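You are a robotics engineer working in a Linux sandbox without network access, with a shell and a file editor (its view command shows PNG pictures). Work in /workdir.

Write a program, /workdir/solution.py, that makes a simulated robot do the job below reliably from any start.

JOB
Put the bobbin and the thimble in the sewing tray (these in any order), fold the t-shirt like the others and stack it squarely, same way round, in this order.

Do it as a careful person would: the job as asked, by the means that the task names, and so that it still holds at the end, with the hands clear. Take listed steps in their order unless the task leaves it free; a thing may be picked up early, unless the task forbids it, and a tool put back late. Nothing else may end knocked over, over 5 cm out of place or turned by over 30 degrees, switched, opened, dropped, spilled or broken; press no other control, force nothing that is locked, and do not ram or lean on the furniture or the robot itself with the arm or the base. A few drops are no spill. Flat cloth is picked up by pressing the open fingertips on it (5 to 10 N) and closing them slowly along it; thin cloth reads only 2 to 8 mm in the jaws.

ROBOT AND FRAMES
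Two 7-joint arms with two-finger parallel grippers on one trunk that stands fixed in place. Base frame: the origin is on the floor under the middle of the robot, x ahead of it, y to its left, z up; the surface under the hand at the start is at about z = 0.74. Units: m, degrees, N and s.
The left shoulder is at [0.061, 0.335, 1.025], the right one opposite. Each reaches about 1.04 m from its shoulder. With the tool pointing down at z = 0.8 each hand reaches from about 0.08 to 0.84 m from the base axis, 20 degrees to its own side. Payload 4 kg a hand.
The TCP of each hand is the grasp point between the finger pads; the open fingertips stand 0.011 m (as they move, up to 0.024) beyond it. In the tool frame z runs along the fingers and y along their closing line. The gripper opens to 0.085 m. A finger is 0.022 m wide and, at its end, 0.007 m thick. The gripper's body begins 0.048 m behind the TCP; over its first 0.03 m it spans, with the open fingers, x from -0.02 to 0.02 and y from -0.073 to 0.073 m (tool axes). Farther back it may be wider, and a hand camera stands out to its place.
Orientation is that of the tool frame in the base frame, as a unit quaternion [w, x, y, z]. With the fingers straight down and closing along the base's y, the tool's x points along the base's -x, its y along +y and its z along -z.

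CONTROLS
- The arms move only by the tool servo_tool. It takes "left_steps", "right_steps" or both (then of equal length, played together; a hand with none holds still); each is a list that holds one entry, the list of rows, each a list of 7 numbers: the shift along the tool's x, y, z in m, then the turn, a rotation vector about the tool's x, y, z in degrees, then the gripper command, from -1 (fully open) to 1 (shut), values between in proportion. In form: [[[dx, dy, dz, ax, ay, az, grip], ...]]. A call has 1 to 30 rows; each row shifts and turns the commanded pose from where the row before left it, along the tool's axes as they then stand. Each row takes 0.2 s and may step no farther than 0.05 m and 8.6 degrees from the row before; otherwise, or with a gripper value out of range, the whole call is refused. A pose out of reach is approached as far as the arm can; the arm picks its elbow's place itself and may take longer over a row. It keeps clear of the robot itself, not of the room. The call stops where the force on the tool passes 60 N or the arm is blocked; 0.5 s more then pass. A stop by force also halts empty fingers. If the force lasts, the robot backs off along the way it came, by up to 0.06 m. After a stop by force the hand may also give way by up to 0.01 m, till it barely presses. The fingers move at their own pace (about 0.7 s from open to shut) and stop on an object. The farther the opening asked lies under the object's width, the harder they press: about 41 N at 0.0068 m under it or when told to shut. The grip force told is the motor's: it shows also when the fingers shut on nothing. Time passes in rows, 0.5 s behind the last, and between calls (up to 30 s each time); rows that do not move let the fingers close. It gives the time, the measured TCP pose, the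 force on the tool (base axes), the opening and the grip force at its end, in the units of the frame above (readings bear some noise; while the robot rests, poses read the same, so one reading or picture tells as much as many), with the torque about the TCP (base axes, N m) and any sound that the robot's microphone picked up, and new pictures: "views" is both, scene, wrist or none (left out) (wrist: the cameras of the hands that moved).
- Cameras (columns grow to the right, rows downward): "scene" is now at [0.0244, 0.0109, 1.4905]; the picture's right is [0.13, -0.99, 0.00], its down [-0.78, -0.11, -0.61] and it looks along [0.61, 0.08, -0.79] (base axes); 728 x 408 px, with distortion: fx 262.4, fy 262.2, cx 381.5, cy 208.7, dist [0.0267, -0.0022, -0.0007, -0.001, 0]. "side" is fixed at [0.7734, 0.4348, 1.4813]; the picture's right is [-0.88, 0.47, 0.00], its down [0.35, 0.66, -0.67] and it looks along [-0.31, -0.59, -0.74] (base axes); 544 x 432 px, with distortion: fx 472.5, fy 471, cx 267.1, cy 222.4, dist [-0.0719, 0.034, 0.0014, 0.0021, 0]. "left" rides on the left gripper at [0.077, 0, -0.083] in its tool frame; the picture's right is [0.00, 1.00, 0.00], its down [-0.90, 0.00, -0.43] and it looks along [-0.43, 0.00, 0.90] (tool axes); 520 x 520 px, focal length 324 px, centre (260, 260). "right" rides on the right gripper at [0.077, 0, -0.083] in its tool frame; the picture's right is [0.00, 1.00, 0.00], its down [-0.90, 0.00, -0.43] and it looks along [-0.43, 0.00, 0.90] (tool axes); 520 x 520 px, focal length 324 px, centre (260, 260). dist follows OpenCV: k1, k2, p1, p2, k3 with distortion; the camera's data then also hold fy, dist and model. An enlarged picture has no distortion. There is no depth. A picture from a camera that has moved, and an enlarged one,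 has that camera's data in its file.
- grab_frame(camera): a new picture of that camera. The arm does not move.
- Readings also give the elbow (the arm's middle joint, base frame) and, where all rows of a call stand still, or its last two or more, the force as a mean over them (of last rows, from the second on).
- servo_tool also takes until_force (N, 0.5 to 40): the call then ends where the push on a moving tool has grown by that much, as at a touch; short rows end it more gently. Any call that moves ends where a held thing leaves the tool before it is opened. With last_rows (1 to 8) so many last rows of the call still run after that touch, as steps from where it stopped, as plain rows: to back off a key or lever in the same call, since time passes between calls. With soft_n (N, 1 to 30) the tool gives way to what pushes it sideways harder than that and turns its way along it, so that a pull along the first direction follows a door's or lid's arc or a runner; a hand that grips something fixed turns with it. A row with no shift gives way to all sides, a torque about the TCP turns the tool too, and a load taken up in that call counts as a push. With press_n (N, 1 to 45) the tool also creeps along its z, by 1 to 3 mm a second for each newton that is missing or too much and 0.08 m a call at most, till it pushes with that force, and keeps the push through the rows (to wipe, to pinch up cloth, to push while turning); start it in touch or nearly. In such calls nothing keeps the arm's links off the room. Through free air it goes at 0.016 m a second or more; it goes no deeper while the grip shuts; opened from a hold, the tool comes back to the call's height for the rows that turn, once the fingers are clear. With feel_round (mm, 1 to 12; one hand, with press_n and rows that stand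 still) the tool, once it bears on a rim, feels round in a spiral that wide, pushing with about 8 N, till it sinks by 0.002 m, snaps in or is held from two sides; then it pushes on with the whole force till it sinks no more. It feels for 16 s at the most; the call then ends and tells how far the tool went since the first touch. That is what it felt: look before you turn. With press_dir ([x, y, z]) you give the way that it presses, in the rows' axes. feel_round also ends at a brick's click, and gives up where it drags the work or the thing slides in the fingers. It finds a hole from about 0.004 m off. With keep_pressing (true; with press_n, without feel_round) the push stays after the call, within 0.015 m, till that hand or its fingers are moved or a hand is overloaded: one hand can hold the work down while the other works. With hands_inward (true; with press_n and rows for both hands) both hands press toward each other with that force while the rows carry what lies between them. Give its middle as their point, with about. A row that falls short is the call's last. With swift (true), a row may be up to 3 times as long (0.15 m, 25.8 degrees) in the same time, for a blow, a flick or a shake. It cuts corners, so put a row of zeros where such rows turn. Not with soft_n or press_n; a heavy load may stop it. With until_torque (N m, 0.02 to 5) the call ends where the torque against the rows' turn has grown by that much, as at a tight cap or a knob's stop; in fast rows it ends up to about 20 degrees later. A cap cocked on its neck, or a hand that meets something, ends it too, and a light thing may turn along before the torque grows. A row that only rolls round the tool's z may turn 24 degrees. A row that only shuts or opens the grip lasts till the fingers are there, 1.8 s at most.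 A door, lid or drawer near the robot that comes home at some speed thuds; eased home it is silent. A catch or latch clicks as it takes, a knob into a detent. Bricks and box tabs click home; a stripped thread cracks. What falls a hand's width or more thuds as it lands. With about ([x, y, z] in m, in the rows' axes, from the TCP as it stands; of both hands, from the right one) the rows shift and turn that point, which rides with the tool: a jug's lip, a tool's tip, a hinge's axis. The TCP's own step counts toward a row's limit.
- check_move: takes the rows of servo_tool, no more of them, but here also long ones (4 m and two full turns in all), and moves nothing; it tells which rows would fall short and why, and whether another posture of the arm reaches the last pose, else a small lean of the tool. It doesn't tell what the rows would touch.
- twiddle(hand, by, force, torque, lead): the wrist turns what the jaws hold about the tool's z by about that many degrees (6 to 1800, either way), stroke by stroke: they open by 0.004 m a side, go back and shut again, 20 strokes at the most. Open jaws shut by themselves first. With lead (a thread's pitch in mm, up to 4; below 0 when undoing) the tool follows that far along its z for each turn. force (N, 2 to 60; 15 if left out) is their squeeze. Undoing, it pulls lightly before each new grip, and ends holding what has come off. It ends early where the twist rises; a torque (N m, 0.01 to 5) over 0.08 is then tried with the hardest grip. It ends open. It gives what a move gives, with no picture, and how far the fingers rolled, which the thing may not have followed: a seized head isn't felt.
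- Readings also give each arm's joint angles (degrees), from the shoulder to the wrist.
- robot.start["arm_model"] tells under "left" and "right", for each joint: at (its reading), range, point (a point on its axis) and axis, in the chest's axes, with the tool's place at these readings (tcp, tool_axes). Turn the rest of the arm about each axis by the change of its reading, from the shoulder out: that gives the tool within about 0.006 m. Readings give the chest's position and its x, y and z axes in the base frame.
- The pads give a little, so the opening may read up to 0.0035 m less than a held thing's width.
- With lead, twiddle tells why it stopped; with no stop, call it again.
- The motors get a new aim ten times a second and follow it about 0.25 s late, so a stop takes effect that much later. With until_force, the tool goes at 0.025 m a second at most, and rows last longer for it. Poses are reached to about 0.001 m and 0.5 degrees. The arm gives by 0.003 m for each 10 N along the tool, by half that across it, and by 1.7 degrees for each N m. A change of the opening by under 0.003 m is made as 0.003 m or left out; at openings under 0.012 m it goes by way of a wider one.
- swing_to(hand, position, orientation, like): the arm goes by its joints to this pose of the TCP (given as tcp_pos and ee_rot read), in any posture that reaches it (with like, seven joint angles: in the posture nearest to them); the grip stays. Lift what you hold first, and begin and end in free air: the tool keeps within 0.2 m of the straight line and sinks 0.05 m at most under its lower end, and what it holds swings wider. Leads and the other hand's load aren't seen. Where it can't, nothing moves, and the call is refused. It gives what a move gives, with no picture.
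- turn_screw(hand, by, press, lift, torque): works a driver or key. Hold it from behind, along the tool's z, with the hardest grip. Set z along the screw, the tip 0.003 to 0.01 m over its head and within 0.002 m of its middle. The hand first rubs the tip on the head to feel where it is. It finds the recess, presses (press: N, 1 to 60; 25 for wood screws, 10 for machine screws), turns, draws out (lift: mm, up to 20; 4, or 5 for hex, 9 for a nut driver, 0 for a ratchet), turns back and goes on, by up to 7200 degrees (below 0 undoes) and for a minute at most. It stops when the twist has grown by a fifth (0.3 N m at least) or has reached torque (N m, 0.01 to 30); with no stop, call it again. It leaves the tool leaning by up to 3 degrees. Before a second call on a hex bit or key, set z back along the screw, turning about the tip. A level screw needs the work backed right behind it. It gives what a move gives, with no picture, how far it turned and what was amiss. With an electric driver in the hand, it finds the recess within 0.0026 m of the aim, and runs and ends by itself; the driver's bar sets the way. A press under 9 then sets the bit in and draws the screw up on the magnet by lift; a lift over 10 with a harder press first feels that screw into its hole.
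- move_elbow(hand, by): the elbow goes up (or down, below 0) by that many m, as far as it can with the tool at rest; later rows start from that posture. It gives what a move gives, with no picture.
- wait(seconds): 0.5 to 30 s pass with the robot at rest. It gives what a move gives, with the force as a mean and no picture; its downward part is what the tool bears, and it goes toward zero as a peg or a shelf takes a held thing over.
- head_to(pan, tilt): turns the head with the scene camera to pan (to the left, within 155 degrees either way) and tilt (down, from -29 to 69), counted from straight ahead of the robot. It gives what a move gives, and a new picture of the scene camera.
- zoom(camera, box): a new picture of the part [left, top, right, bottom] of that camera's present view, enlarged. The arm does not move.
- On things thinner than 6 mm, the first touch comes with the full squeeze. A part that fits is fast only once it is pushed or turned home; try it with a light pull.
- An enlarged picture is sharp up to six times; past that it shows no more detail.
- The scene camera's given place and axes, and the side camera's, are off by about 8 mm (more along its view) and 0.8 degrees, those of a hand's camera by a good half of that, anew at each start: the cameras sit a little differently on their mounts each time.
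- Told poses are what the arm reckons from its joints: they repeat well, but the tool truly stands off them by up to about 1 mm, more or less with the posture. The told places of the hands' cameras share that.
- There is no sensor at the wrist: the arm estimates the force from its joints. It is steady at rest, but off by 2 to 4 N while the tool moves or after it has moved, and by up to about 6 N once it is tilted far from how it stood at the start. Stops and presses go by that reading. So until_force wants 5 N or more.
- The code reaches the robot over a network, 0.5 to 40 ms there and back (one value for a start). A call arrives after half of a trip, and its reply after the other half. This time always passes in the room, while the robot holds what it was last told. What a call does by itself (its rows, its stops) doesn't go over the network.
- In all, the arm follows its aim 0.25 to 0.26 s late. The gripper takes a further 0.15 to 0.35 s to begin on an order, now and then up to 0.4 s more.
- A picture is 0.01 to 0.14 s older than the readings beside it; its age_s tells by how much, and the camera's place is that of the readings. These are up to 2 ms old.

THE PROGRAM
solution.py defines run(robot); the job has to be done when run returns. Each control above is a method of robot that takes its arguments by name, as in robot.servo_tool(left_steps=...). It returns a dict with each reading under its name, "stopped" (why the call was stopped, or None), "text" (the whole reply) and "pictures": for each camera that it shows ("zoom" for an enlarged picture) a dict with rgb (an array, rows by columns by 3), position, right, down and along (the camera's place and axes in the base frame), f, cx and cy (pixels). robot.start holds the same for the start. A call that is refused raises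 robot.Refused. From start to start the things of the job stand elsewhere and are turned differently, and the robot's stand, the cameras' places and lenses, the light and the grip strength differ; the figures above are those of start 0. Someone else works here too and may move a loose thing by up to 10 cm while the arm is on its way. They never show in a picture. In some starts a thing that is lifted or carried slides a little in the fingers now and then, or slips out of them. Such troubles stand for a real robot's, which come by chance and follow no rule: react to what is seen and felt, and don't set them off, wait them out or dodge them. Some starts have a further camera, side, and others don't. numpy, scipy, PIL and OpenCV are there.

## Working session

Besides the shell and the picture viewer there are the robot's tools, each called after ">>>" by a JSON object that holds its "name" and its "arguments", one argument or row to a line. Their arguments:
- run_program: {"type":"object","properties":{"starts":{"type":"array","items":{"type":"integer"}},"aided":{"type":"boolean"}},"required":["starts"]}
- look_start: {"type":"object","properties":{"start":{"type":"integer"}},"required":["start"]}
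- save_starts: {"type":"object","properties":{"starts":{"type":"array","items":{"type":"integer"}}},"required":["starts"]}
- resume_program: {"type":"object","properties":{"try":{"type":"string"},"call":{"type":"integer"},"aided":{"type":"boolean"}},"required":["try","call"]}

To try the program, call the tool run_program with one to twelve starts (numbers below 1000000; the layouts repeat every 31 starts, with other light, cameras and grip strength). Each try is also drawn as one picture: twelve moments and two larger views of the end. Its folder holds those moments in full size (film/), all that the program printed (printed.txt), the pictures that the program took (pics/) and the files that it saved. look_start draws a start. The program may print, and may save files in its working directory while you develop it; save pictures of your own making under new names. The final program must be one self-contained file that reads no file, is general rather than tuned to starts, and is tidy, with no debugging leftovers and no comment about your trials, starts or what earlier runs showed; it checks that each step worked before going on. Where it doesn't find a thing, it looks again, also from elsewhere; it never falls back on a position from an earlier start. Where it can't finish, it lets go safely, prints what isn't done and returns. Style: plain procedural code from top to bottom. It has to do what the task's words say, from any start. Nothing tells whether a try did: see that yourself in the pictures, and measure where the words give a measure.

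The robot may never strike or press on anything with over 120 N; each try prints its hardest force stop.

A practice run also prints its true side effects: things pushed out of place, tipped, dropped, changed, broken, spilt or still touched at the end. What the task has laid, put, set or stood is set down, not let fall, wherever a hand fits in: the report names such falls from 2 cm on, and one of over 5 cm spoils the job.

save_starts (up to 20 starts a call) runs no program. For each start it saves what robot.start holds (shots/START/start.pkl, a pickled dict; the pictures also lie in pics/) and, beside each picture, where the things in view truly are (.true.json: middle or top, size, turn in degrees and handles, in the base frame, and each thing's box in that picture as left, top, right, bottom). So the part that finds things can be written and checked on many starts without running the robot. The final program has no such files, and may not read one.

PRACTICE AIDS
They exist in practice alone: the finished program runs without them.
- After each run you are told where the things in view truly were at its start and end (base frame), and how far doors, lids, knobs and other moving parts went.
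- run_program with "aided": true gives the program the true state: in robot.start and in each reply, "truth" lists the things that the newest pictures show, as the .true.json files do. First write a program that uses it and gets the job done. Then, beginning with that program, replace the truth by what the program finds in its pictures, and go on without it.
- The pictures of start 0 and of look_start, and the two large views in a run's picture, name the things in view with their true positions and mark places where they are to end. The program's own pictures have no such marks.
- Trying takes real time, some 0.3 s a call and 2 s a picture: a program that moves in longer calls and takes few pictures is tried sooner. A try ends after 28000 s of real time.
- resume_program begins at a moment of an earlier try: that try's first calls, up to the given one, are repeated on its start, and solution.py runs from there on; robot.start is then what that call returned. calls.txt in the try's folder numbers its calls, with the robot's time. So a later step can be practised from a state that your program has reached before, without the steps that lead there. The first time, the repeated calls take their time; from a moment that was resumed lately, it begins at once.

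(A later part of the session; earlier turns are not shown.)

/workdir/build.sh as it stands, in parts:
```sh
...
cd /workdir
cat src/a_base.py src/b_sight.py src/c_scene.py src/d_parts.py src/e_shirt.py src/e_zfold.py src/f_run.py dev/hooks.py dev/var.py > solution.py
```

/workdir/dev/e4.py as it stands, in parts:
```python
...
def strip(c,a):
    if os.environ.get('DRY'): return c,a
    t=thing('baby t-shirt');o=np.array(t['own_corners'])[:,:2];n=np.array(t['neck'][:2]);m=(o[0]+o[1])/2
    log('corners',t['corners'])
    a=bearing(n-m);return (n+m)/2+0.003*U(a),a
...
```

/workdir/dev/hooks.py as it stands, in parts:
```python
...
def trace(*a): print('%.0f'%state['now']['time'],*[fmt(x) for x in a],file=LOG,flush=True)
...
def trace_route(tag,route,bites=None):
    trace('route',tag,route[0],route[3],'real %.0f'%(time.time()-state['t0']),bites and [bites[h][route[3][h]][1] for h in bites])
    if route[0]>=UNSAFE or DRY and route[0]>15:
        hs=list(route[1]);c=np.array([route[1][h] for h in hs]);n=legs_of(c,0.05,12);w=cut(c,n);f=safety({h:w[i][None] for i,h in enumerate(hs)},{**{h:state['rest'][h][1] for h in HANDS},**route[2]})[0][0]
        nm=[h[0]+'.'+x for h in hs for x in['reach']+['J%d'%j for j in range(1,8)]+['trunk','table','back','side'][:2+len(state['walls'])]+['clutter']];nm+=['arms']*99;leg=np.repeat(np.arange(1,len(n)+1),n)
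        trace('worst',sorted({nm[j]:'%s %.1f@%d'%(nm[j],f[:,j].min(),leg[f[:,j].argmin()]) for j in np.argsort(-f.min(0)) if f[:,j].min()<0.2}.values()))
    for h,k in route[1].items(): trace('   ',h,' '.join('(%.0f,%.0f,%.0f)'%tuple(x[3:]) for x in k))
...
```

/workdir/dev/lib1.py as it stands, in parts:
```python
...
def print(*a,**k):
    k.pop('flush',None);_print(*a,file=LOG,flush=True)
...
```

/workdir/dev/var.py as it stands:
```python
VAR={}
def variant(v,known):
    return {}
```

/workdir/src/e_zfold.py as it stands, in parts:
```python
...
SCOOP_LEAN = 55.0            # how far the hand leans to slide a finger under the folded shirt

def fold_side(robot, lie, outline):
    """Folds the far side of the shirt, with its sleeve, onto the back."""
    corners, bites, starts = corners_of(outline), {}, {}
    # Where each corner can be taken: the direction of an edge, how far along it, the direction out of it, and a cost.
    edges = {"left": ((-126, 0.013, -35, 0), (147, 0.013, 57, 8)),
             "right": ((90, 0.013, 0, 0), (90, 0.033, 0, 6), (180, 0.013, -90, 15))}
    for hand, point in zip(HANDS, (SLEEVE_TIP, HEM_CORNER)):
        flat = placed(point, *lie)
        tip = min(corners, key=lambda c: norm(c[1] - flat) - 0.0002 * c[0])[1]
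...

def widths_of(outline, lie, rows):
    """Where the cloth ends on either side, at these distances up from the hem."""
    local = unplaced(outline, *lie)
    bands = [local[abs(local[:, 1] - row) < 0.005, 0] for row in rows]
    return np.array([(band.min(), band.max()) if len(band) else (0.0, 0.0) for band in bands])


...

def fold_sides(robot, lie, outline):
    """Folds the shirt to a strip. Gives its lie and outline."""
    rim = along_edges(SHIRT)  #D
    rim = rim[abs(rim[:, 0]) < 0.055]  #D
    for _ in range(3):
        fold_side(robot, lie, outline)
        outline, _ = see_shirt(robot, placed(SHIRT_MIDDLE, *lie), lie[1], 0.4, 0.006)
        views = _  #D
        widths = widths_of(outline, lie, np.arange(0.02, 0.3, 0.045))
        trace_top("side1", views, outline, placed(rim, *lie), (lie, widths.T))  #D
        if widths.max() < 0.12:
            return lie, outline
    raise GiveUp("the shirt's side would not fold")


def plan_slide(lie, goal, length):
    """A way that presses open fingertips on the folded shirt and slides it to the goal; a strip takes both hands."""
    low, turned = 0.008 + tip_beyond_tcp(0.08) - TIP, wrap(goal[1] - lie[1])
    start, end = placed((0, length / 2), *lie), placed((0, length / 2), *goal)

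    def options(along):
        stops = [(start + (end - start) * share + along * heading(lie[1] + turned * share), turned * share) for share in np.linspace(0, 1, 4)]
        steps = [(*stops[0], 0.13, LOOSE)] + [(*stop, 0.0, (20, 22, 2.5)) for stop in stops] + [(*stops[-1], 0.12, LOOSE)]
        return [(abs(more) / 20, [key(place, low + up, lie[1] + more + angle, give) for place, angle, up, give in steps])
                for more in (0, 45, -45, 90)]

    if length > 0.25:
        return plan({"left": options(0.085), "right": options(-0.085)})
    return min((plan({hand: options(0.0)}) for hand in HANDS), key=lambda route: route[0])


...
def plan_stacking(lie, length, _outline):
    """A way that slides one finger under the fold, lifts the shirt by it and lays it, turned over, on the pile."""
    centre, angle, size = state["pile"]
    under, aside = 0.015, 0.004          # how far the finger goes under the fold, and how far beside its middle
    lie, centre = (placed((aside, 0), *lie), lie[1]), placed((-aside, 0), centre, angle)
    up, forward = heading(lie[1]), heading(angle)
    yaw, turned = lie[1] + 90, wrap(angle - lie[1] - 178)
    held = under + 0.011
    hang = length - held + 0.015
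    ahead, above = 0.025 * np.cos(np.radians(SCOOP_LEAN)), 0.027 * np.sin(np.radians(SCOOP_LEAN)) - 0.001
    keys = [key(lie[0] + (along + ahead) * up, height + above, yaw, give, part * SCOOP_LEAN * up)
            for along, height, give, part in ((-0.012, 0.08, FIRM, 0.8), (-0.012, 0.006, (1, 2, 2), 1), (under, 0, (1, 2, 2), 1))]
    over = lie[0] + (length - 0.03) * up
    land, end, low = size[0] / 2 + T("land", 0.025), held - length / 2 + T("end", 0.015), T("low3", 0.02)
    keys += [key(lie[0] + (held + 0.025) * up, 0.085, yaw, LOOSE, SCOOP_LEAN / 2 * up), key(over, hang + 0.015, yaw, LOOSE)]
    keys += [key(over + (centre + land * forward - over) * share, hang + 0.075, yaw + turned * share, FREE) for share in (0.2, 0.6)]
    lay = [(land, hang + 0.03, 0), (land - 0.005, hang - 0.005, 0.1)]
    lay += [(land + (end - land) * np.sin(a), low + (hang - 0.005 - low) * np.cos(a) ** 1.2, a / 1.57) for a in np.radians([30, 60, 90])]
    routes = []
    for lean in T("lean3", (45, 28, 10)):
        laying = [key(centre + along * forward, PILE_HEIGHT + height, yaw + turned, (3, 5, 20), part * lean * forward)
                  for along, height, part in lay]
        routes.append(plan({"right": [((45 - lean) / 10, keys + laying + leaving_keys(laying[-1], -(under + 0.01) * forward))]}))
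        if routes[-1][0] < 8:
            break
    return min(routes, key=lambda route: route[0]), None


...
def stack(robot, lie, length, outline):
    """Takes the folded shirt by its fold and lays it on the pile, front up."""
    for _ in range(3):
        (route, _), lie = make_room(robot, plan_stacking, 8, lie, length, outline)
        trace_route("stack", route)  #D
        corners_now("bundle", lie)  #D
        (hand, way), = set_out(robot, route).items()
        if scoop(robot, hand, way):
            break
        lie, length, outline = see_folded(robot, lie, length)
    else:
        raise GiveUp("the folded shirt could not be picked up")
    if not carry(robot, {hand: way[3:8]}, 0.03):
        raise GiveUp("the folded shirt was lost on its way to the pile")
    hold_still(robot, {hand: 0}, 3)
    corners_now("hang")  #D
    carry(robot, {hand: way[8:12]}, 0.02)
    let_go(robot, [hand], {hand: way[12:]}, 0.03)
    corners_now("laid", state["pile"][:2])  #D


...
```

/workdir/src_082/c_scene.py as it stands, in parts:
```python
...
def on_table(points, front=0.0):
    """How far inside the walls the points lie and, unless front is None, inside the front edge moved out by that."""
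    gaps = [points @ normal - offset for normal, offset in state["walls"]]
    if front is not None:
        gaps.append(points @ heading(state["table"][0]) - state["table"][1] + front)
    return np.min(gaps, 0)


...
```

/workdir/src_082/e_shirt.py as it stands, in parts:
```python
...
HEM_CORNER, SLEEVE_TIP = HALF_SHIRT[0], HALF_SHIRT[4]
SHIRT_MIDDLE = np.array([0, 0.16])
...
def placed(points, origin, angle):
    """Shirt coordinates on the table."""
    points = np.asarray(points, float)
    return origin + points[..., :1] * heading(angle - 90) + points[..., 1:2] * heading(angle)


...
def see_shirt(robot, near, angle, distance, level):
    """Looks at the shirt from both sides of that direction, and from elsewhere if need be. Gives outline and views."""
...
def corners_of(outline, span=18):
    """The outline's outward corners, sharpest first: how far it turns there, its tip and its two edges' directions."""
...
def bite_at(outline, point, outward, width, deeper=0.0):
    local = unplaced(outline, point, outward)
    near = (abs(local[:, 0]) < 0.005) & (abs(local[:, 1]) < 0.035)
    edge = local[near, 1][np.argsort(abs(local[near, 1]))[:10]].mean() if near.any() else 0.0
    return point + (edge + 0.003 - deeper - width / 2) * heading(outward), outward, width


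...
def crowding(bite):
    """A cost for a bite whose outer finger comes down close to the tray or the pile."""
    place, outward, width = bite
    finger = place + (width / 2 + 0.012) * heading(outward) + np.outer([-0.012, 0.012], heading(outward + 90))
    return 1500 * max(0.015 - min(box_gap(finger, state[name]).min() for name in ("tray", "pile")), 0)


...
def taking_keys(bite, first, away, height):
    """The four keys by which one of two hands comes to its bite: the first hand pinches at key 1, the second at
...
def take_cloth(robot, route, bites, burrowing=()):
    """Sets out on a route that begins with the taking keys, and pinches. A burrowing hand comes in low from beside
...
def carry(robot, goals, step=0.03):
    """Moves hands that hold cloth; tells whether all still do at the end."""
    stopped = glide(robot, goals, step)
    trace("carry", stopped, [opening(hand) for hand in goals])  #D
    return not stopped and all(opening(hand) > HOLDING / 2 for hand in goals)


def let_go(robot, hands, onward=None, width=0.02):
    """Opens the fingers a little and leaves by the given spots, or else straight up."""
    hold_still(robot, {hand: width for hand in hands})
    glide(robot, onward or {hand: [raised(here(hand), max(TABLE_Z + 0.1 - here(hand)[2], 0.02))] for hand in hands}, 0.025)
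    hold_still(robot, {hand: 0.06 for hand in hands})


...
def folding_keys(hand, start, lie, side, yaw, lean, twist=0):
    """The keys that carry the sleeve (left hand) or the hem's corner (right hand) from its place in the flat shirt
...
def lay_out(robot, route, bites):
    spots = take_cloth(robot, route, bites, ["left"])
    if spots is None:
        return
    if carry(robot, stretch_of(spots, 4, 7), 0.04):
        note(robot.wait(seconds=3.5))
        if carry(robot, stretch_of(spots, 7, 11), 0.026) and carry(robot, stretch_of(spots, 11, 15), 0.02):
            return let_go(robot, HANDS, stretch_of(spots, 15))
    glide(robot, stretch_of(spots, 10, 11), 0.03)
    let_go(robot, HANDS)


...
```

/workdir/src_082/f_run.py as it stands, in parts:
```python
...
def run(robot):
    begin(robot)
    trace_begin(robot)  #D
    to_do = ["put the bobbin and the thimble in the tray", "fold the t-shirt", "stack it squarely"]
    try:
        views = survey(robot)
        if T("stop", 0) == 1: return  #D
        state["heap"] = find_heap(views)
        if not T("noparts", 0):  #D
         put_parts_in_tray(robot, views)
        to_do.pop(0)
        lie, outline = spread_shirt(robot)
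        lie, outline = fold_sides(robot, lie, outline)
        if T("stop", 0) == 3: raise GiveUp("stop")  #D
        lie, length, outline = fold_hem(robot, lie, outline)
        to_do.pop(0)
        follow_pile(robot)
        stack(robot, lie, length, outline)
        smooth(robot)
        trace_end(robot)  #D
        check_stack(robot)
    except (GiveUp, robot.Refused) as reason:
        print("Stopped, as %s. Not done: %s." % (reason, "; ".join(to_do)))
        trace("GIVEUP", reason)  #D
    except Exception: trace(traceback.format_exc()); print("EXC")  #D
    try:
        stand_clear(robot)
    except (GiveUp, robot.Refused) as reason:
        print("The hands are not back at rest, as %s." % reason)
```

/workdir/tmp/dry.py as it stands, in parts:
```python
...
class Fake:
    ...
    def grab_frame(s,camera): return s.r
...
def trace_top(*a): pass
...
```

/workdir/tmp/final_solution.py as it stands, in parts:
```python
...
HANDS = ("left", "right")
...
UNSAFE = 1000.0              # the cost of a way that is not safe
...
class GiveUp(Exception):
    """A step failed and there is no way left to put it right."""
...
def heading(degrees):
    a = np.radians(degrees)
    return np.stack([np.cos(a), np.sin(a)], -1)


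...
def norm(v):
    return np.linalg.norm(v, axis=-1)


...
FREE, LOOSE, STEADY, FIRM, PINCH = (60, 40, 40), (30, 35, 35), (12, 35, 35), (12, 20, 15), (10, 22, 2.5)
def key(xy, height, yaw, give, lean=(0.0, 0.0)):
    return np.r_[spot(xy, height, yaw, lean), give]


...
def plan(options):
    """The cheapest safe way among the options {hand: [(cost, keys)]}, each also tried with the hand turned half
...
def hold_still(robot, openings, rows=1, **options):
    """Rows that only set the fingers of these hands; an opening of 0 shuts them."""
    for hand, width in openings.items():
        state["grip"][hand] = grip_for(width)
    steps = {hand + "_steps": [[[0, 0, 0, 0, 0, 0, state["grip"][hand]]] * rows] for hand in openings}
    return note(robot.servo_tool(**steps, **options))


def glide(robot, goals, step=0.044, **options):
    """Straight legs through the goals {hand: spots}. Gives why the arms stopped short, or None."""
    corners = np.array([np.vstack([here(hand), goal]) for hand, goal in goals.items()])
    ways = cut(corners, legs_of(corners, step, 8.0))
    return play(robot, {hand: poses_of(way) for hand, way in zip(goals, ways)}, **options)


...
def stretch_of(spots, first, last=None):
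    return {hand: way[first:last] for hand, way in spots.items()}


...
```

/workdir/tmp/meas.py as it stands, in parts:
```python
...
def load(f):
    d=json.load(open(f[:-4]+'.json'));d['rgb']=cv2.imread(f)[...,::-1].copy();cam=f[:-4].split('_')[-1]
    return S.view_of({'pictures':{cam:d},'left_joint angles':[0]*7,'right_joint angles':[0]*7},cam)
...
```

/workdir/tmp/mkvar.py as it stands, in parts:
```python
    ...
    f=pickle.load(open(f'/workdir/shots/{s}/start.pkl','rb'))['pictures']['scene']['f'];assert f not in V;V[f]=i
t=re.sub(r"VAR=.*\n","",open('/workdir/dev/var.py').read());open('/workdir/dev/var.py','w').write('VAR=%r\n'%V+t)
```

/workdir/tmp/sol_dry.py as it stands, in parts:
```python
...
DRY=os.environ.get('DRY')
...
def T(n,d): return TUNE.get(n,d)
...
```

```bash
cd /workdir; python3 - <<'E'
p='src/e_zfold.py';s=open(p).read()
a=s.index('def fold_side(');b=s.index('def widths_of(')
s=s[:a]+'''def fold_side(robot, lie, outline, side, hands):
    """Folds the near (-1) or far (1) side of the shirt onto its back: the left hand the sleeve, the right one the hem."""
    corners, bites, starts = corners_of(outline), {}, {}
    # Where each corner can be taken: the direction of an edge, how far along it, the direction out of it, and a cost.
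    edges = {"left": ((144, 0.013, -125, 0), (57, 0.013, -33, 8)),
             "right": ((0, 0.013, -90, 0), (0, 0.033, -90, 6), (90, 0.013, 180, 15))}
    for hand in hands:
        flat = placed((SLEEVE_TIP if hand == "left" else HEM_CORNER) * (side, 1), *lie)
        tip = min(corners, key=lambda c: norm(c[1] - flat) - 0.0002 * c[0])[1]
        if norm(tip - flat) > 0.06 or on_table(tip) < 0.005:
            return
        bites[hand] = [bite_at(outline, tip + inset * heading(lie[1] + side * along), lie[1] + side * outward, 0.028)
                       for along, inset, outward, _ in edges[hand]]
        starts[hand] = [bite[0] + flat - tip for bite in bites[hand]]
    for lean in (45, 25):
        options = {hand: [] for hand in hands}
        for hand in hands:
            for bite, start, (*_, cost) in zip(bites[hand], starts[hand], edges[hand]):
                keys = taking_keys(bite, hand == hands[0], -heading(lie[1]), 0.004)
                yaw = keys[0][3]
                keys += [key(start, 0.016, yaw, STEADY)] + folding_keys(hand, start, lie, side, yaw, lean)
                options[hand].append((cost + crowding(bite), keys))
        route = plan(options)
        trace_route("side", route, bites)  #D
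        if route[0] < UNSAFE:
            break
    spots = take_cloth(robot, route, bites)
    if spots is not None:
        done = carry(robot, stretch_of(spots, 4, 9), 0.02)
        let_go(robot, hands, stretch_of(spots, 9) if done else None)


'''+s[b:]
a=s.index('def fold_sides(');b=s.index('def plan_slide(')
s=s[:a]+'''def fold_sides(robot, lie, outline):
    """Folds in each sleeve and each corner of the hem that is still out, to make a strip. Gives its outline."""
    for side in (-1, 1):
        for tries_left in (3, 2, 1, 0):
            widths = abs(widths_of(outline, lie, (0.02, 0.065, 0.2, 0.245))[:, (side + 1) // 2])
            hands = ["left"] * int(widths[2:].max() > 0.122) + ["right"] * int(widths[:2].mean() > 0.1)
            trace("sides", side, widths, hands)  #D
            if not hands:
                break
            if not tries_left:
                raise GiveUp("the shirt's side would not fold")
            fold_side(robot, lie, outline, side, hands)
            outline, _ = see_shirt(robot, placed(SHIRT_MIDDLE, *lie), lie[1], 0.4, 0.006)
            trace_top("side1", _, outline, [lie[0]], (lie, widths_of(outline, lie, np.arange(0.02, 0.3, 0.045)).T))  #D
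    return outline


'''+s[b:]
s=s.replace('under, aside = 0.015, 0.004 ','under, aside = 0.015, T("aside", 0.004) ')
s=s.replace('''    lay = [(land, hang + 0.03, 0), (land - 0.005, hang - 0.005, 0.1)]
''','''    lay = [(land, hang + 0.03, 0), (land - 0.005, hang - 0.005, 0.1)]
    if T("page", 0):  #D
        tip = T("page", 0); over = lie[0] + length * up  #D
        keys[3:] = [key(lie[0] + (held + 0.04) * up, 0.07, yaw, LOOSE, SCOOP_LEAN / 4 * up), key(lie[0] + (length - 0.015) * up, 0.12, yaw, LOOSE, -tip * up)]  #D
        keys += [key(over, hang + 0.05, yaw, LOOSE, -tip * up), key(over + (centre + land * forward - over) * 0.6, hang + 0.075, yaw + turned * 0.6, FREE, -tip * heading(lie[1] + turned * 0.6))]  #D
        lay = [(land, hang + 0.03, 0.33), (land - 0.005, hang - 0.005, 0.33)]  #D
''')
s=s.replace('''    hold_still(robot, {hand: 0}, 3)
''','''    hold_still(robot, {hand: 0}, 3)
    DRY or cv2.imwrite("hang.jpg", robot.grab_frame(camera=hand)["pictures"][hand]["rgb"][..., ::-1])  #D
''')
open(p,'w').write(s)
p='src/f_run.py';s=open(p).read()
s=s.replace('lie, outline = fold_sides(','outline = fold_sides(');open(p,'w').write(s)
p='src/e_shirt.py';s=open(p).read()
s=s.replace('''        if carry(robot, stretch_of(spots, 7, 11), 0.026) and carry(''','''        if T("lose", 0):  #D
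            carry(robot, stretch_of(spots, 7, 11), 0.026); hold_still(robot, {h: 0.02 for h in T("lose", 0)})  #D
            if len(T("lose", 0)) == 1: glide(robot, stretch_of(spots, 11, 15), 0.02); return let_go(robot, HANDS, stretch_of(spots, 15))  #D
            return let_go(robot, HANDS)  #D
        if carry(robot, stretch_of(spots, 7, 11), 0.026) and carry(''')
open(p,'w').write(s)
import json,glob
V={811:2,847:2,899:2,935:2,869:2,889:2,842:1,878:1,891:1,886:3,879:4,892:5};M={}
for k,v in V.items():
    d=sorted(glob.glob(f'runs/0*_start{k}/pics/000_scene.json'))[0];M[json.load(open(d))['f']]=v
print(M,len(M))
open('dev/var.py','w').write(f'VAR={M}\n'+'''def variant(v,known):
    d={'tr':1}
    if known: d.update([{},{'aside':-0.004},{'aside':-0.002,'page':15},{'lose':HANDS},{'lose':['right']},{'lose':['left']}][v])
    return d
''')
E
grep -n "def on_table" -A12 src/c_scene.py; sed -n 30,80p tmp/dry.py
```

```text
{295.8: 2, 320.2: 2, 256.0: 2, 257.8: 2, 290.7: 2, 312.0: 2, 257.1: 1, 254.4: 1, 285.4: 1, 261.5: 3, 305.7: 4, 256.2: 5} 12
76:def on_table(points, front=0.0):
77-    """How far inside the walls the points lie and, unless front is None, inside the front edge moved out by that."""
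78-    gaps = [points @ normal - offset for normal, offset in state["walls"]]
79-    if front is not None:
80-        gaps.append(points @ heading(state["table"][0]) - state["table"][1] + front)
81-    return np.min(gaps, 0)
82-
83-
84-# A "box" is a rectangle on the table: its middle, the direction of its length, and its length and width.
85-
86-def box_gap(points, box):
87-    """How far the points lie outside the box; below 0 inside it."""
88-    centre, angle, size = box
                p=p+R@row[:3];R=R@turn(np.radians(row[3:6]));P.append(p);A.append(R)
            q=follow(h,joints_of(h),np.array(P+P[-1:])[None],np.array(A+A[-1:])[None])[0,-1]
            if norm(chain(h,q)[2]-p)>0.004: print('   SHORT',h,norm(chain(h,q)[2]-p))
            W[h]=q;s.r[h+'_opening']=max(W.get('hold',0.011),(1-row[6])*0.0425)
        for h in HANDS:
            if h+'_steps' in k: s.r[h+'_joint angles']=W[h].tolist()
        for h in HANDS:
            if h+'_steps' in k: s.set(h,W[h])
        s.r['time']+=0.5+0.2*len(P);s.r['stopped']=None
        return s.r
real={k:globals()[k] for k in('view_of','find_table','find_pile','find_tray','pick_and_place','plan_laying','fold_side','look','fold_hem','slide')}
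def view_of(reply,camera): return {'camera':camera}
def calibrate(v): pass
def find_work(v): return (W['pile'][0]+W['heap'][0])/2
def find_table(v):
    a,f,wy=W['table'];state['table']=(a,f);state['walls']=[(-heading(a),-(f+0.65)),(heading(a+90),wy)]
def find_tray(v,n,w): return W['tray']
def find_pile(v,n,w,h=0): return W['pile']
def map_clutter(v):
    a,f,wy=W['table'];g=grid_round(state['middle'],0.8,0.01);h=np.zeros(g.shape[:2]);L=lambda x,y:(f+x)*heading(a)+(wy+y)*heading(a+90)
    h[box_gap(g,(L(0.21,0.78),a,(0.224,0.085)))<0.008]=0.08;h[box_gap(g,(L(0.53,0.95),a,(0.22,0.45)))<0.008]=0.16
    state['heights']=g,h;mark_obstacles()
def find_part(v,name,near,within): return W[name]
def awkwardness(v,p,r): return {y:0 for y in range(0,180,15)}
def pick_and_place(robot,name,place,slot,views):
    W['hold']=2*PARTS[name][2];r=real['pick_and_place'](robot,name,place,slot,views);W[name]=r;W['hold']=0.011;return r
def look(robot,target,*a,**k):
    r=real['look'](robot,target,*a,**k)
    if not r: print('   NOLOOK',target,a,k)
    return r
HEAP=np.array([(0.465,-0.233),(0.505,-0.272),(0.623,-0.224),(0.645,-0.17),(0.62,-0.10),(0.57,-0.08),(0.511,-0.072),(0.493,-0.205)])
def ccw(p):
    p=along_edges(np.array(p),0.001);return ndimage.gaussian_filter1d(p if cv2.contourArea(p.astype(np.float32),oriented=True)>0 else p[::-1],1.2,axis=0,mode='wrap')
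def agreed(v,k,p,u=0): return (box_gap(p[...,:2],(W["pile"][0]+0.02*heading(W["pile"][1]-90),)+tuple(W["pile"][1:]))<0)*1.0
def shirt_outline(v,near,level): return ccw(W['shape'])
def seen_closer(v,o,c): return o,c
real['lay_out']=lay_out
def plan_laying(bites,lie): W['lie']=lie;return real['plan_laying'](bites,lie)
def lay_out(*a):
    real['lay_out'](*a);p=W['poly']=SHIRT.copy();p[:,0]=np.maximum(p[:,0],-0.08);W['shape']=placed(p,*W['lie'])
def fold_side(robot,lie,outline):
    side=1;r=real['fold_side'](robot,lie,outline);p=W['poly'];p[:,0]=side*np.minimum(side*p[:,0],0.08);W['shape']=placed(p,*W['lie']);return r
real['take_cloth']=take_cloth;real['plan_hem']=plan_hem
def plan_hem(lie,length,outline): W['hem']=1;return real['plan_hem'](lie,length,outline)
def take_cloth(*a):
    r=real['take_cloth'](*a)
    if W.pop('hem',0): p=W['poly'];p[:,1]=np.maximum(p[:,1],0.15);W['shape']=placed(p,*W['lie'])
    return r
real['plan_slide']=plan_slide
def plan_slide(lie,goal,length):
    r=real['plan_slide'](lie,goal,length);W[id(r)]=(lie,goal,r);return r
```

```bash
cd /workdir && ls src dev tmp | head -150 && cat build.sh && cat dev/var.py && cat tmp/dry.py
```

```text
dev:
e1.py
e2.py
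e3.py
e3a.py
e4.py
e5.py
exp.py
hooks.py
k1.py
lib0.py
lib1.py
lib2.py
var.py
x0.py
xrun.py
xrun_all.py
xrun_old.py
xrun_stack.py

src:
a_base.py
b_sight.py
c_scene.py
d_parts.py
e_shirt.py
e_zfold.py
f_run.py

tmp:
a.png
a1.png
at.py
b.png
c.png
c.sh
cal.py
cast.py
cast2.py
corner.py
crop.py
d1.txt
d2.txt
dome.py
dry.py
dry.txt
dry2.py
dsum.py
edge.py
f.py
fake.py
fin.py
final_solution.py
g.py
hang.py
hp.py
hq.py
hw.py
ik.py
kin.py
last.py
m0.png
m1.png
m2.png
m3.png
meas.py
mkvar.py
mont.py
n.txt
near.py
nf.py
o.txt
o1.txt
o785.py
off.py
old_sol.py
pl.py
s.sh
seq.py
sol_082.py
sol_dry.py
strip.py
t1.py
t10.py
t11.py
t12.py
t13.py
t2.py
t20.py
t21.py
t28.py
t3.py
t30.py
t31.py
t4.py
t40.py
t41.py
t42.py
t43.py
t44.py
t45.py
t5.py
t6.py
t7.py
t8.py
t9.py
tab.py
tab2.py
tab3.py
tab4.py
tab5.py
tab_new.txt
tab_new2.txt
tab_new3.txt
unused.py
up.py
v.py
var_empty.py
x.py
xs.py
#!/bin/sh
cd /workdir
cat src/a_base.py src/b_sight.py src/c_scene.py src/d_parts.py src/e_shirt.py src/e_zfold.py src/f_run.py dev/hooks.py dev/var.py > solution.py
VAR={295.8: 2, 320.2: 2, 256.0: 2, 257.8: 2, 290.7: 2, 312.0: 2, 257.1: 1, 254.4: 1, 285.4: 1, 261.5: 3, 305.7: 4, 256.2: 5}
def variant(v,known):
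    d={'tr':1}
    if known: d.update([{},{'aside':-0.004},{'aside':-0.002,'page':15},{'lose':HANDS},{'lose':['right']},{'lose':['left']}][v])
    return d
import sys,os,pickle,copy,json,glob
os.environ['DRY']='1'
exec(compile(open('/workdir/solution.py').read(),'/workdir/solution.py','exec'))
sys.path.insert(0,'/workdir/tmp')
import kin
OVER=eval(os.environ.get('TUNE','{}'))
def variant(v,k): return OVER
W={}
class Fake:
    class Refused(Exception): pass
    def __init__(s,n):
        s.start=kin.load(n);s.start.setdefault('stopped',None);s.r={k:v for k,v in s.start.items()}
    def set(s,h,q):
        _,_,p,R=chain(h,q);x,y,z,w=Rotation.from_matrix(R).as_quat()
        s.r=dict(s.r);s.r[h+'_joint angles']=q.round(1).tolist();s.r[h+'_tcp_pos']=p;s.r[h+'_ee_rot']=[w,x,y,z]
        lo,hi=state['model'][h]['range'].T
        if (q<lo).any() or (q>hi).any(): print('   LIMIT',h,q.round())
        g=arms_gap(*[np.array(s.r[k+'_joint angles']) for k in HANDS]).min()
        if g<-0.004: print('   ARMSGAP %.3f'%g)
    def swing_to(s,hand,position,orientation,like): s.set(hand,np.array(like));s.r['time']+=2;return s.r
    def grab_frame(s,camera): return s.r
    def wait(s,seconds): return s.r
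    def servo_tool(s,**k):
        for h in HANDS:
            if h+'_steps' not in k: continue
            p,R=pose(h);P=[];A=[]
            for row in k[h+'_steps'][0]:
                row=np.array(row)
                if norm(row[:3])>0.05 or norm(row[3:6])>8.6: raise s.Refused(str(row))
                p=p+R@row[:3];R=R@turn(np.radians(row[3:6]));P.append(p);A.append(R)
            q=follow(h,joints_of(h),np.array(P+P[-1:])[None],np.array(A+A[-1:])[None])[0,-1]
            if norm(chain(h,q)[2]-p)>0.004: print('   SHORT',h,norm(chain(h,q)[2]-p))
            W[h]=q;s.r[h+'_opening']=max(W.get('hold',0.011),(1-row[6])*0.0425)
        for h in HANDS:
            if h+'_steps' in k: s.r[h+'_joint angles']=W[h].tolist()
        for h in HANDS:
            if h+'_steps' in k: s.set(h,W[h])
        s.r['time']+=0.5+0.2*len(P);s.r['stopped']=None
        return s.r
real={k:globals()[k] for k in('view_of','find_table','find_pile','find_tray','pick_and_place','plan_laying','fold_side','look','fold_hem','slide')}
def view_of(reply,camera): return {'camera':camera}
def calibrate(v): pass
def find_work(v): return (W['pile'][0]+W['heap'][0])/2
def find_table(v):
    a,f,wy=W['table'];state['table']=(a,f);state['walls']=[(-heading(a),-(f+0.65)),(heading(a+90),wy)]
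def find_tray(v,n,w): return W['tray']
def find_pile(v,n,w,h=0): return W['pile']
def map_clutter(v):
    a,f,wy=W['table'];g=grid_round(state['middle'],0.8,0.01);h=np.zeros(g.shape[:2]);L=lambda x,y:(f+x)*heading(a)+(wy+y)*heading(a+90)
    h[box_gap(g,(L(0.21,0.78),a,(0.224,0.085)))<0.008]=0.08;h[box_gap(g,(L(0.53,0.95),a,(0.22,0.45)))<0.008]=0.16
    state['heights']=g,h;mark_obstacles()
def find_part(v,name,near,within): return W[name]
def awkwardness(v,p,r): return {y:0 for y in range(0,180,15)}
def pick_and_place(robot,name,place,slot,views):
    W['hold']=2*PARTS[name][2];r=real['pick_and_place'](robot,name,place,slot,views);W[name]=r;W['hold']=0.011;return r
def look(robot,target,*a,**k):
    r=real['look'](robot,target,*a,**k)
    if not r: print('   NOLOOK',target,a,k)
    return r
HEAP=np.array([(0.465,-0.233),(0.505,-0.272),(0.623,-0.224),(0.645,-0.17),(0.62,-0.10),(0.57,-0.08),(0.511,-0.072),(0.493,-0.205)])
def ccw(p):
    p=along_edges(np.array(p),0.001);return ndimage.gaussian_filter1d(p if cv2.contourArea(p.astype(np.float32),oriented=True)>0 else p[::-1],1.2,axis=0,mode='wrap')
def agreed(v,k,p,u=0): return (box_gap(p[...,:2],(W["pile"][0]+0.02*heading(W["pile"][1]-90),)+tuple(W["pile"][1:]))<0)*1.0
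def shirt_outline(v,near,level): return ccw(W['shape'])
def seen_closer(v,o,c): return o,c
real['lay_out']=lay_out
def plan_laying(bites,lie): W['lie']=lie;return real['plan_laying'](bites,lie)
def lay_out(*a):
    real['lay_out'](*a);p=W['poly']=SHIRT.copy();p[:,0]=np.maximum(p[:,0],-0.08);W['shape']=placed(p,*W['lie'])
def fold_side(robot,lie,outline):
    side=1;r=real['fold_side'](robot,lie,outline);p=W['poly'];p[:,0]=side*np.minimum(side*p[:,0],0.08);W['shape']=placed(p,*W['lie']);return r
real['take_cloth']=take_cloth;real['plan_hem']=plan_hem
def plan_hem(lie,length,outline): W['hem']=1;return real['plan_hem'](lie,length,outline)
def take_cloth(*a):
    r=real['take_cloth'](*a)
    if W.pop('hem',0): p=W['poly'];p[:,1]=np.maximum(p[:,1],0.15);W['shape']=placed(p,*W['lie'])
    return r
real['plan_slide']=plan_slide
def plan_slide(lie,goal,length):
    r=real['plan_slide'](lie,goal,length);W[id(r)]=(lie,goal,r);return r
def slide(robot,route):
    real['slide'](robot,route);lie,goal,_=W[id(route)];W['shape']=placed(unplaced(W['shape'],*lie),*goal);W['lie']=(placed(unplaced(W['lie'][0],*lie),*goal),W['lie'][1]+goal[1]-lie[1])
def trace_end(r,tag=''): trace('END real %.0f'%(time.time()-state['t0']))
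def trace_top(*a): pass
def trace_survey(*a): pass
def world(n):
    t=kin.truth(n);W.clear();h=t['baby t-shirt'];oc=np.array(h['own_corners'])[:,:2]
    if 'upright holder' in t and n!=14: ho=t['upright holder'];W['table']=(0.0,ho['centre'][0]-0.21,ho['centre'][1]-0.79)
    else:
        state.clear();begin(Fake(n));vs=[real['view_of'](kin.load(n),c) for c in('scene','left','right')];state['middle']=np.array(h['centre'][:2]);real['find_table'](vs)
        W['table']=(*state['table'],state['walls'][1][1]);print('table',W['table'])
    a=W['table'][0];p=t.get('folded baby t-shirt')
    if p: W['pile']=(np.array(p['centre'][:2]),a+wrap(p['yaw']+90-a,180),np.array([0.178,0.163]))
    else: W['pile']=(np.array(h['centre'][:2])+placed((0.25,0.05),0,a),a,np.array([0.178,0.163]))
    tr=t['sewing tray'];W['tray']=(np.array(tr['centre'][:2]),tr['yaw'],np.array([0.13,0.1]))
    for k in PARTS: W[k]=np.array(t[k]['centre'][:2]) if k in t else W['tray'][0]+placed((0.15,-0.1),0,a)
    W['heap']=(np.array(h['centre'][:2]),);rot=bearing(oc[2]-oc[1])-bearing(np.array([0.055,0.158]))
    W['shape']=placed(HEAP-(0.555,-0.17),W['heap'][0],rot+90)
for n in sys.argv[1:]:
    print('=====',n);world(int(n));state.clear();run(Fake(int(n)))
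```

```bash
cd /workdir && wc -l src/* && diff -r src_082 src
```

```text
  480 src/a_base.py
  168 src/b_sight.py
  237 src/c_scene.py
  134 src/d_parts.py
  330 src/e_shirt.py
  335 src/e_zfold.py
   44 src/f_run.py
 1728 total
diff -r src_082/e_shirt.py src/e_shirt.py
290a291,294
>         if T("lose", 0):  #D
>             carry(robot, stretch_of(spots, 7, 11), 0.026); hold_still(robot, {h: 0.02 for h in T("lose", 0)})  #D
>             if len(T("lose", 0)) == 1: glide(robot, stretch_of(spots, 11, 15), 0.02); return let_go(robot, HANDS, stretch_of(spots, 15))  #D
>             return let_go(robot, HANDS)  #D
diff -r src_082/e_zfold.py src/e_zfold.py
8,9c8,9
< def fold_side(robot, lie, outline):
<     """Folds the far side of the shirt, with its sleeve, onto the back."""
---
> def fold_side(robot, lie, outline, side, hands):
>     """Folds the near (-1) or far (1) side of the shirt onto its back: the left hand the sleeve, the right one the hem."""
12,15c12,15
<     edges = {"left": ((-126, 0.013, -35, 0), (147, 0.013, 57, 8)),
<              "right": ((90, 0.013, 0, 0), (90, 0.033, 0, 6), (180, 0.013, -90, 15))}
<     for hand, point in zip(HANDS, (SLEEVE_TIP, HEM_CORNER)):
<         flat = placed(point, *lie)
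---
>     edges = {"left": ((144, 0.013, -125, 0), (57, 0.013, -33, 8)),
>              "right": ((0, 0.013, -90, 0), (0, 0.033, -90, 6), (90, 0.013, 180, 15))}
>     for hand in hands:
>         flat = placed((SLEEVE_TIP if hand == "left" else HEM_CORNER) * (side, 1), *lie)
17,19c17,19
<         if norm(tip - flat) > 0.06:
<             return False
<         bites[hand] = [bite_at(outline, tip + inset * heading(lie[1] + along - 90), lie[1] + outward - 90, T("w1", 0.028))
---
>         if norm(tip - flat) > 0.06 or on_table(tip) < 0.005:
>             return
>         bites[hand] = [bite_at(outline, tip + inset * heading(lie[1] + side * along), lie[1] + side * outward, 0.028)
23,24c23,24
<         options = {hand: [] for hand in HANDS}
<         for hand, away in zip(HANDS, (1, -1)):
---
>         options = {hand: [] for hand in hands}
>         for hand in hands:
26c26
<                 keys = taking_keys(bite, hand == "left", away * heading(lie[1]), 0.004)
---
>                 keys = taking_keys(bite, hand == hands[0], -heading(lie[1]), 0.004)
28c28
<                 keys += [key(start, 0.016, yaw, STEADY)] + folding_keys(hand, start, lie, 1, yaw, lean)
---
>                 keys += [key(start, 0.016, yaw, STEADY)] + folding_keys(hand, start, lie, side, yaw, lean)
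35,39c35,37
<     if spots is None:
<         return False
<     done = carry(robot, stretch_of(spots, 4, 9), 0.02)
<     let_go(robot, HANDS, stretch_of(spots, 9) if done else None)
<     return done
---
>     if spots is not None:
>         done = carry(robot, stretch_of(spots, 4, 9), 0.02)
>         let_go(robot, hands, stretch_of(spots, 9) if done else None)
64,75c62,75
<     """Folds the shirt to a strip. Gives its lie and outline."""
<     rim = along_edges(SHIRT)  #D
<     rim = rim[abs(rim[:, 0]) < 0.055]  #D
<     for _ in range(3):
<         fold_side(robot, lie, outline)
<         outline, _ = see_shirt(robot, placed(SHIRT_MIDDLE, *lie), lie[1], 0.4, 0.006)
<         views = _  #D
<         widths = widths_of(outline, lie, np.arange(0.02, 0.3, 0.045))
<         trace_top("side1", views, outline, placed(rim, *lie), (lie, widths.T))  #D
<         if widths.max() < 0.12:
<             return lie, outline
<     raise GiveUp("the shirt's side would not fold")
---
>     """Folds in each sleeve and each corner of the hem that is still out, to make a strip. Gives its outline."""
>     for side in (-1, 1):
>         for tries_left in (3, 2, 1, 0):
>             widths = abs(widths_of(outline, lie, (0.02, 0.065, 0.2, 0.245))[:, (side + 1) // 2])
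>             hands = ["left"] * int(widths[2:].max() > 0.122) + ["right"] * int(widths[:2].mean() > 0.1)
>             trace("sides", side, widths, hands)  #D
>             if not hands:
>                 break
>             if not tries_left:
>                 raise GiveUp("the shirt's side would not fold")
>             fold_side(robot, lie, outline, side, hands)
>             outline, _ = see_shirt(robot, placed(SHIRT_MIDDLE, *lie), lie[1], 0.4, 0.006)
>             trace_top("side1", _, outline, [lie[0]], (lie, widths_of(outline, lie, np.arange(0.02, 0.3, 0.045)).T))  #D
>     return outline
225c225
<     under, aside = 0.015, 0.004          # how far the finger goes under the fold, and how far beside its middle
---
>     under, aside = 0.015, T("aside", 0.004)          # how far the finger goes under the fold, and how far beside its middle
238a239,243
>     if T("page", 0):  #D
>         tip = T("page", 0); over = lie[0] + length * up  #D
>         keys[3:] = [key(lie[0] + (held + 0.04) * up, 0.07, yaw, LOOSE, SCOOP_LEAN / 4 * up), key(lie[0] + (length - 0.015) * up, 0.12, yaw, LOOSE, -tip * up)]  #D
>         keys += [key(over, hang + 0.05, yaw, LOOSE, -tip * up), key(over + (centre + land * forward - over) * 0.6, hang + 0.075, yaw + turned * 0.6, FREE, -tip * heading(lie[1] + turned * 0.6))]  #D
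>         lay = [(land, hang + 0.03, 0.33), (land - 0.005, hang - 0.005, 0.33)]  #D
282a288
>     DRY or cv2.imwrite("hang.jpg", robot.grab_frame(camera=hand)["pictures"][hand]["rgb"][..., ::-1])  #D
diff -r src_082/f_run.py src/f_run.py
28c28
<         lie, outline = fold_sides(robot, lie, outline)
---
>         outline = fold_sides(robot, lie, outline)
```

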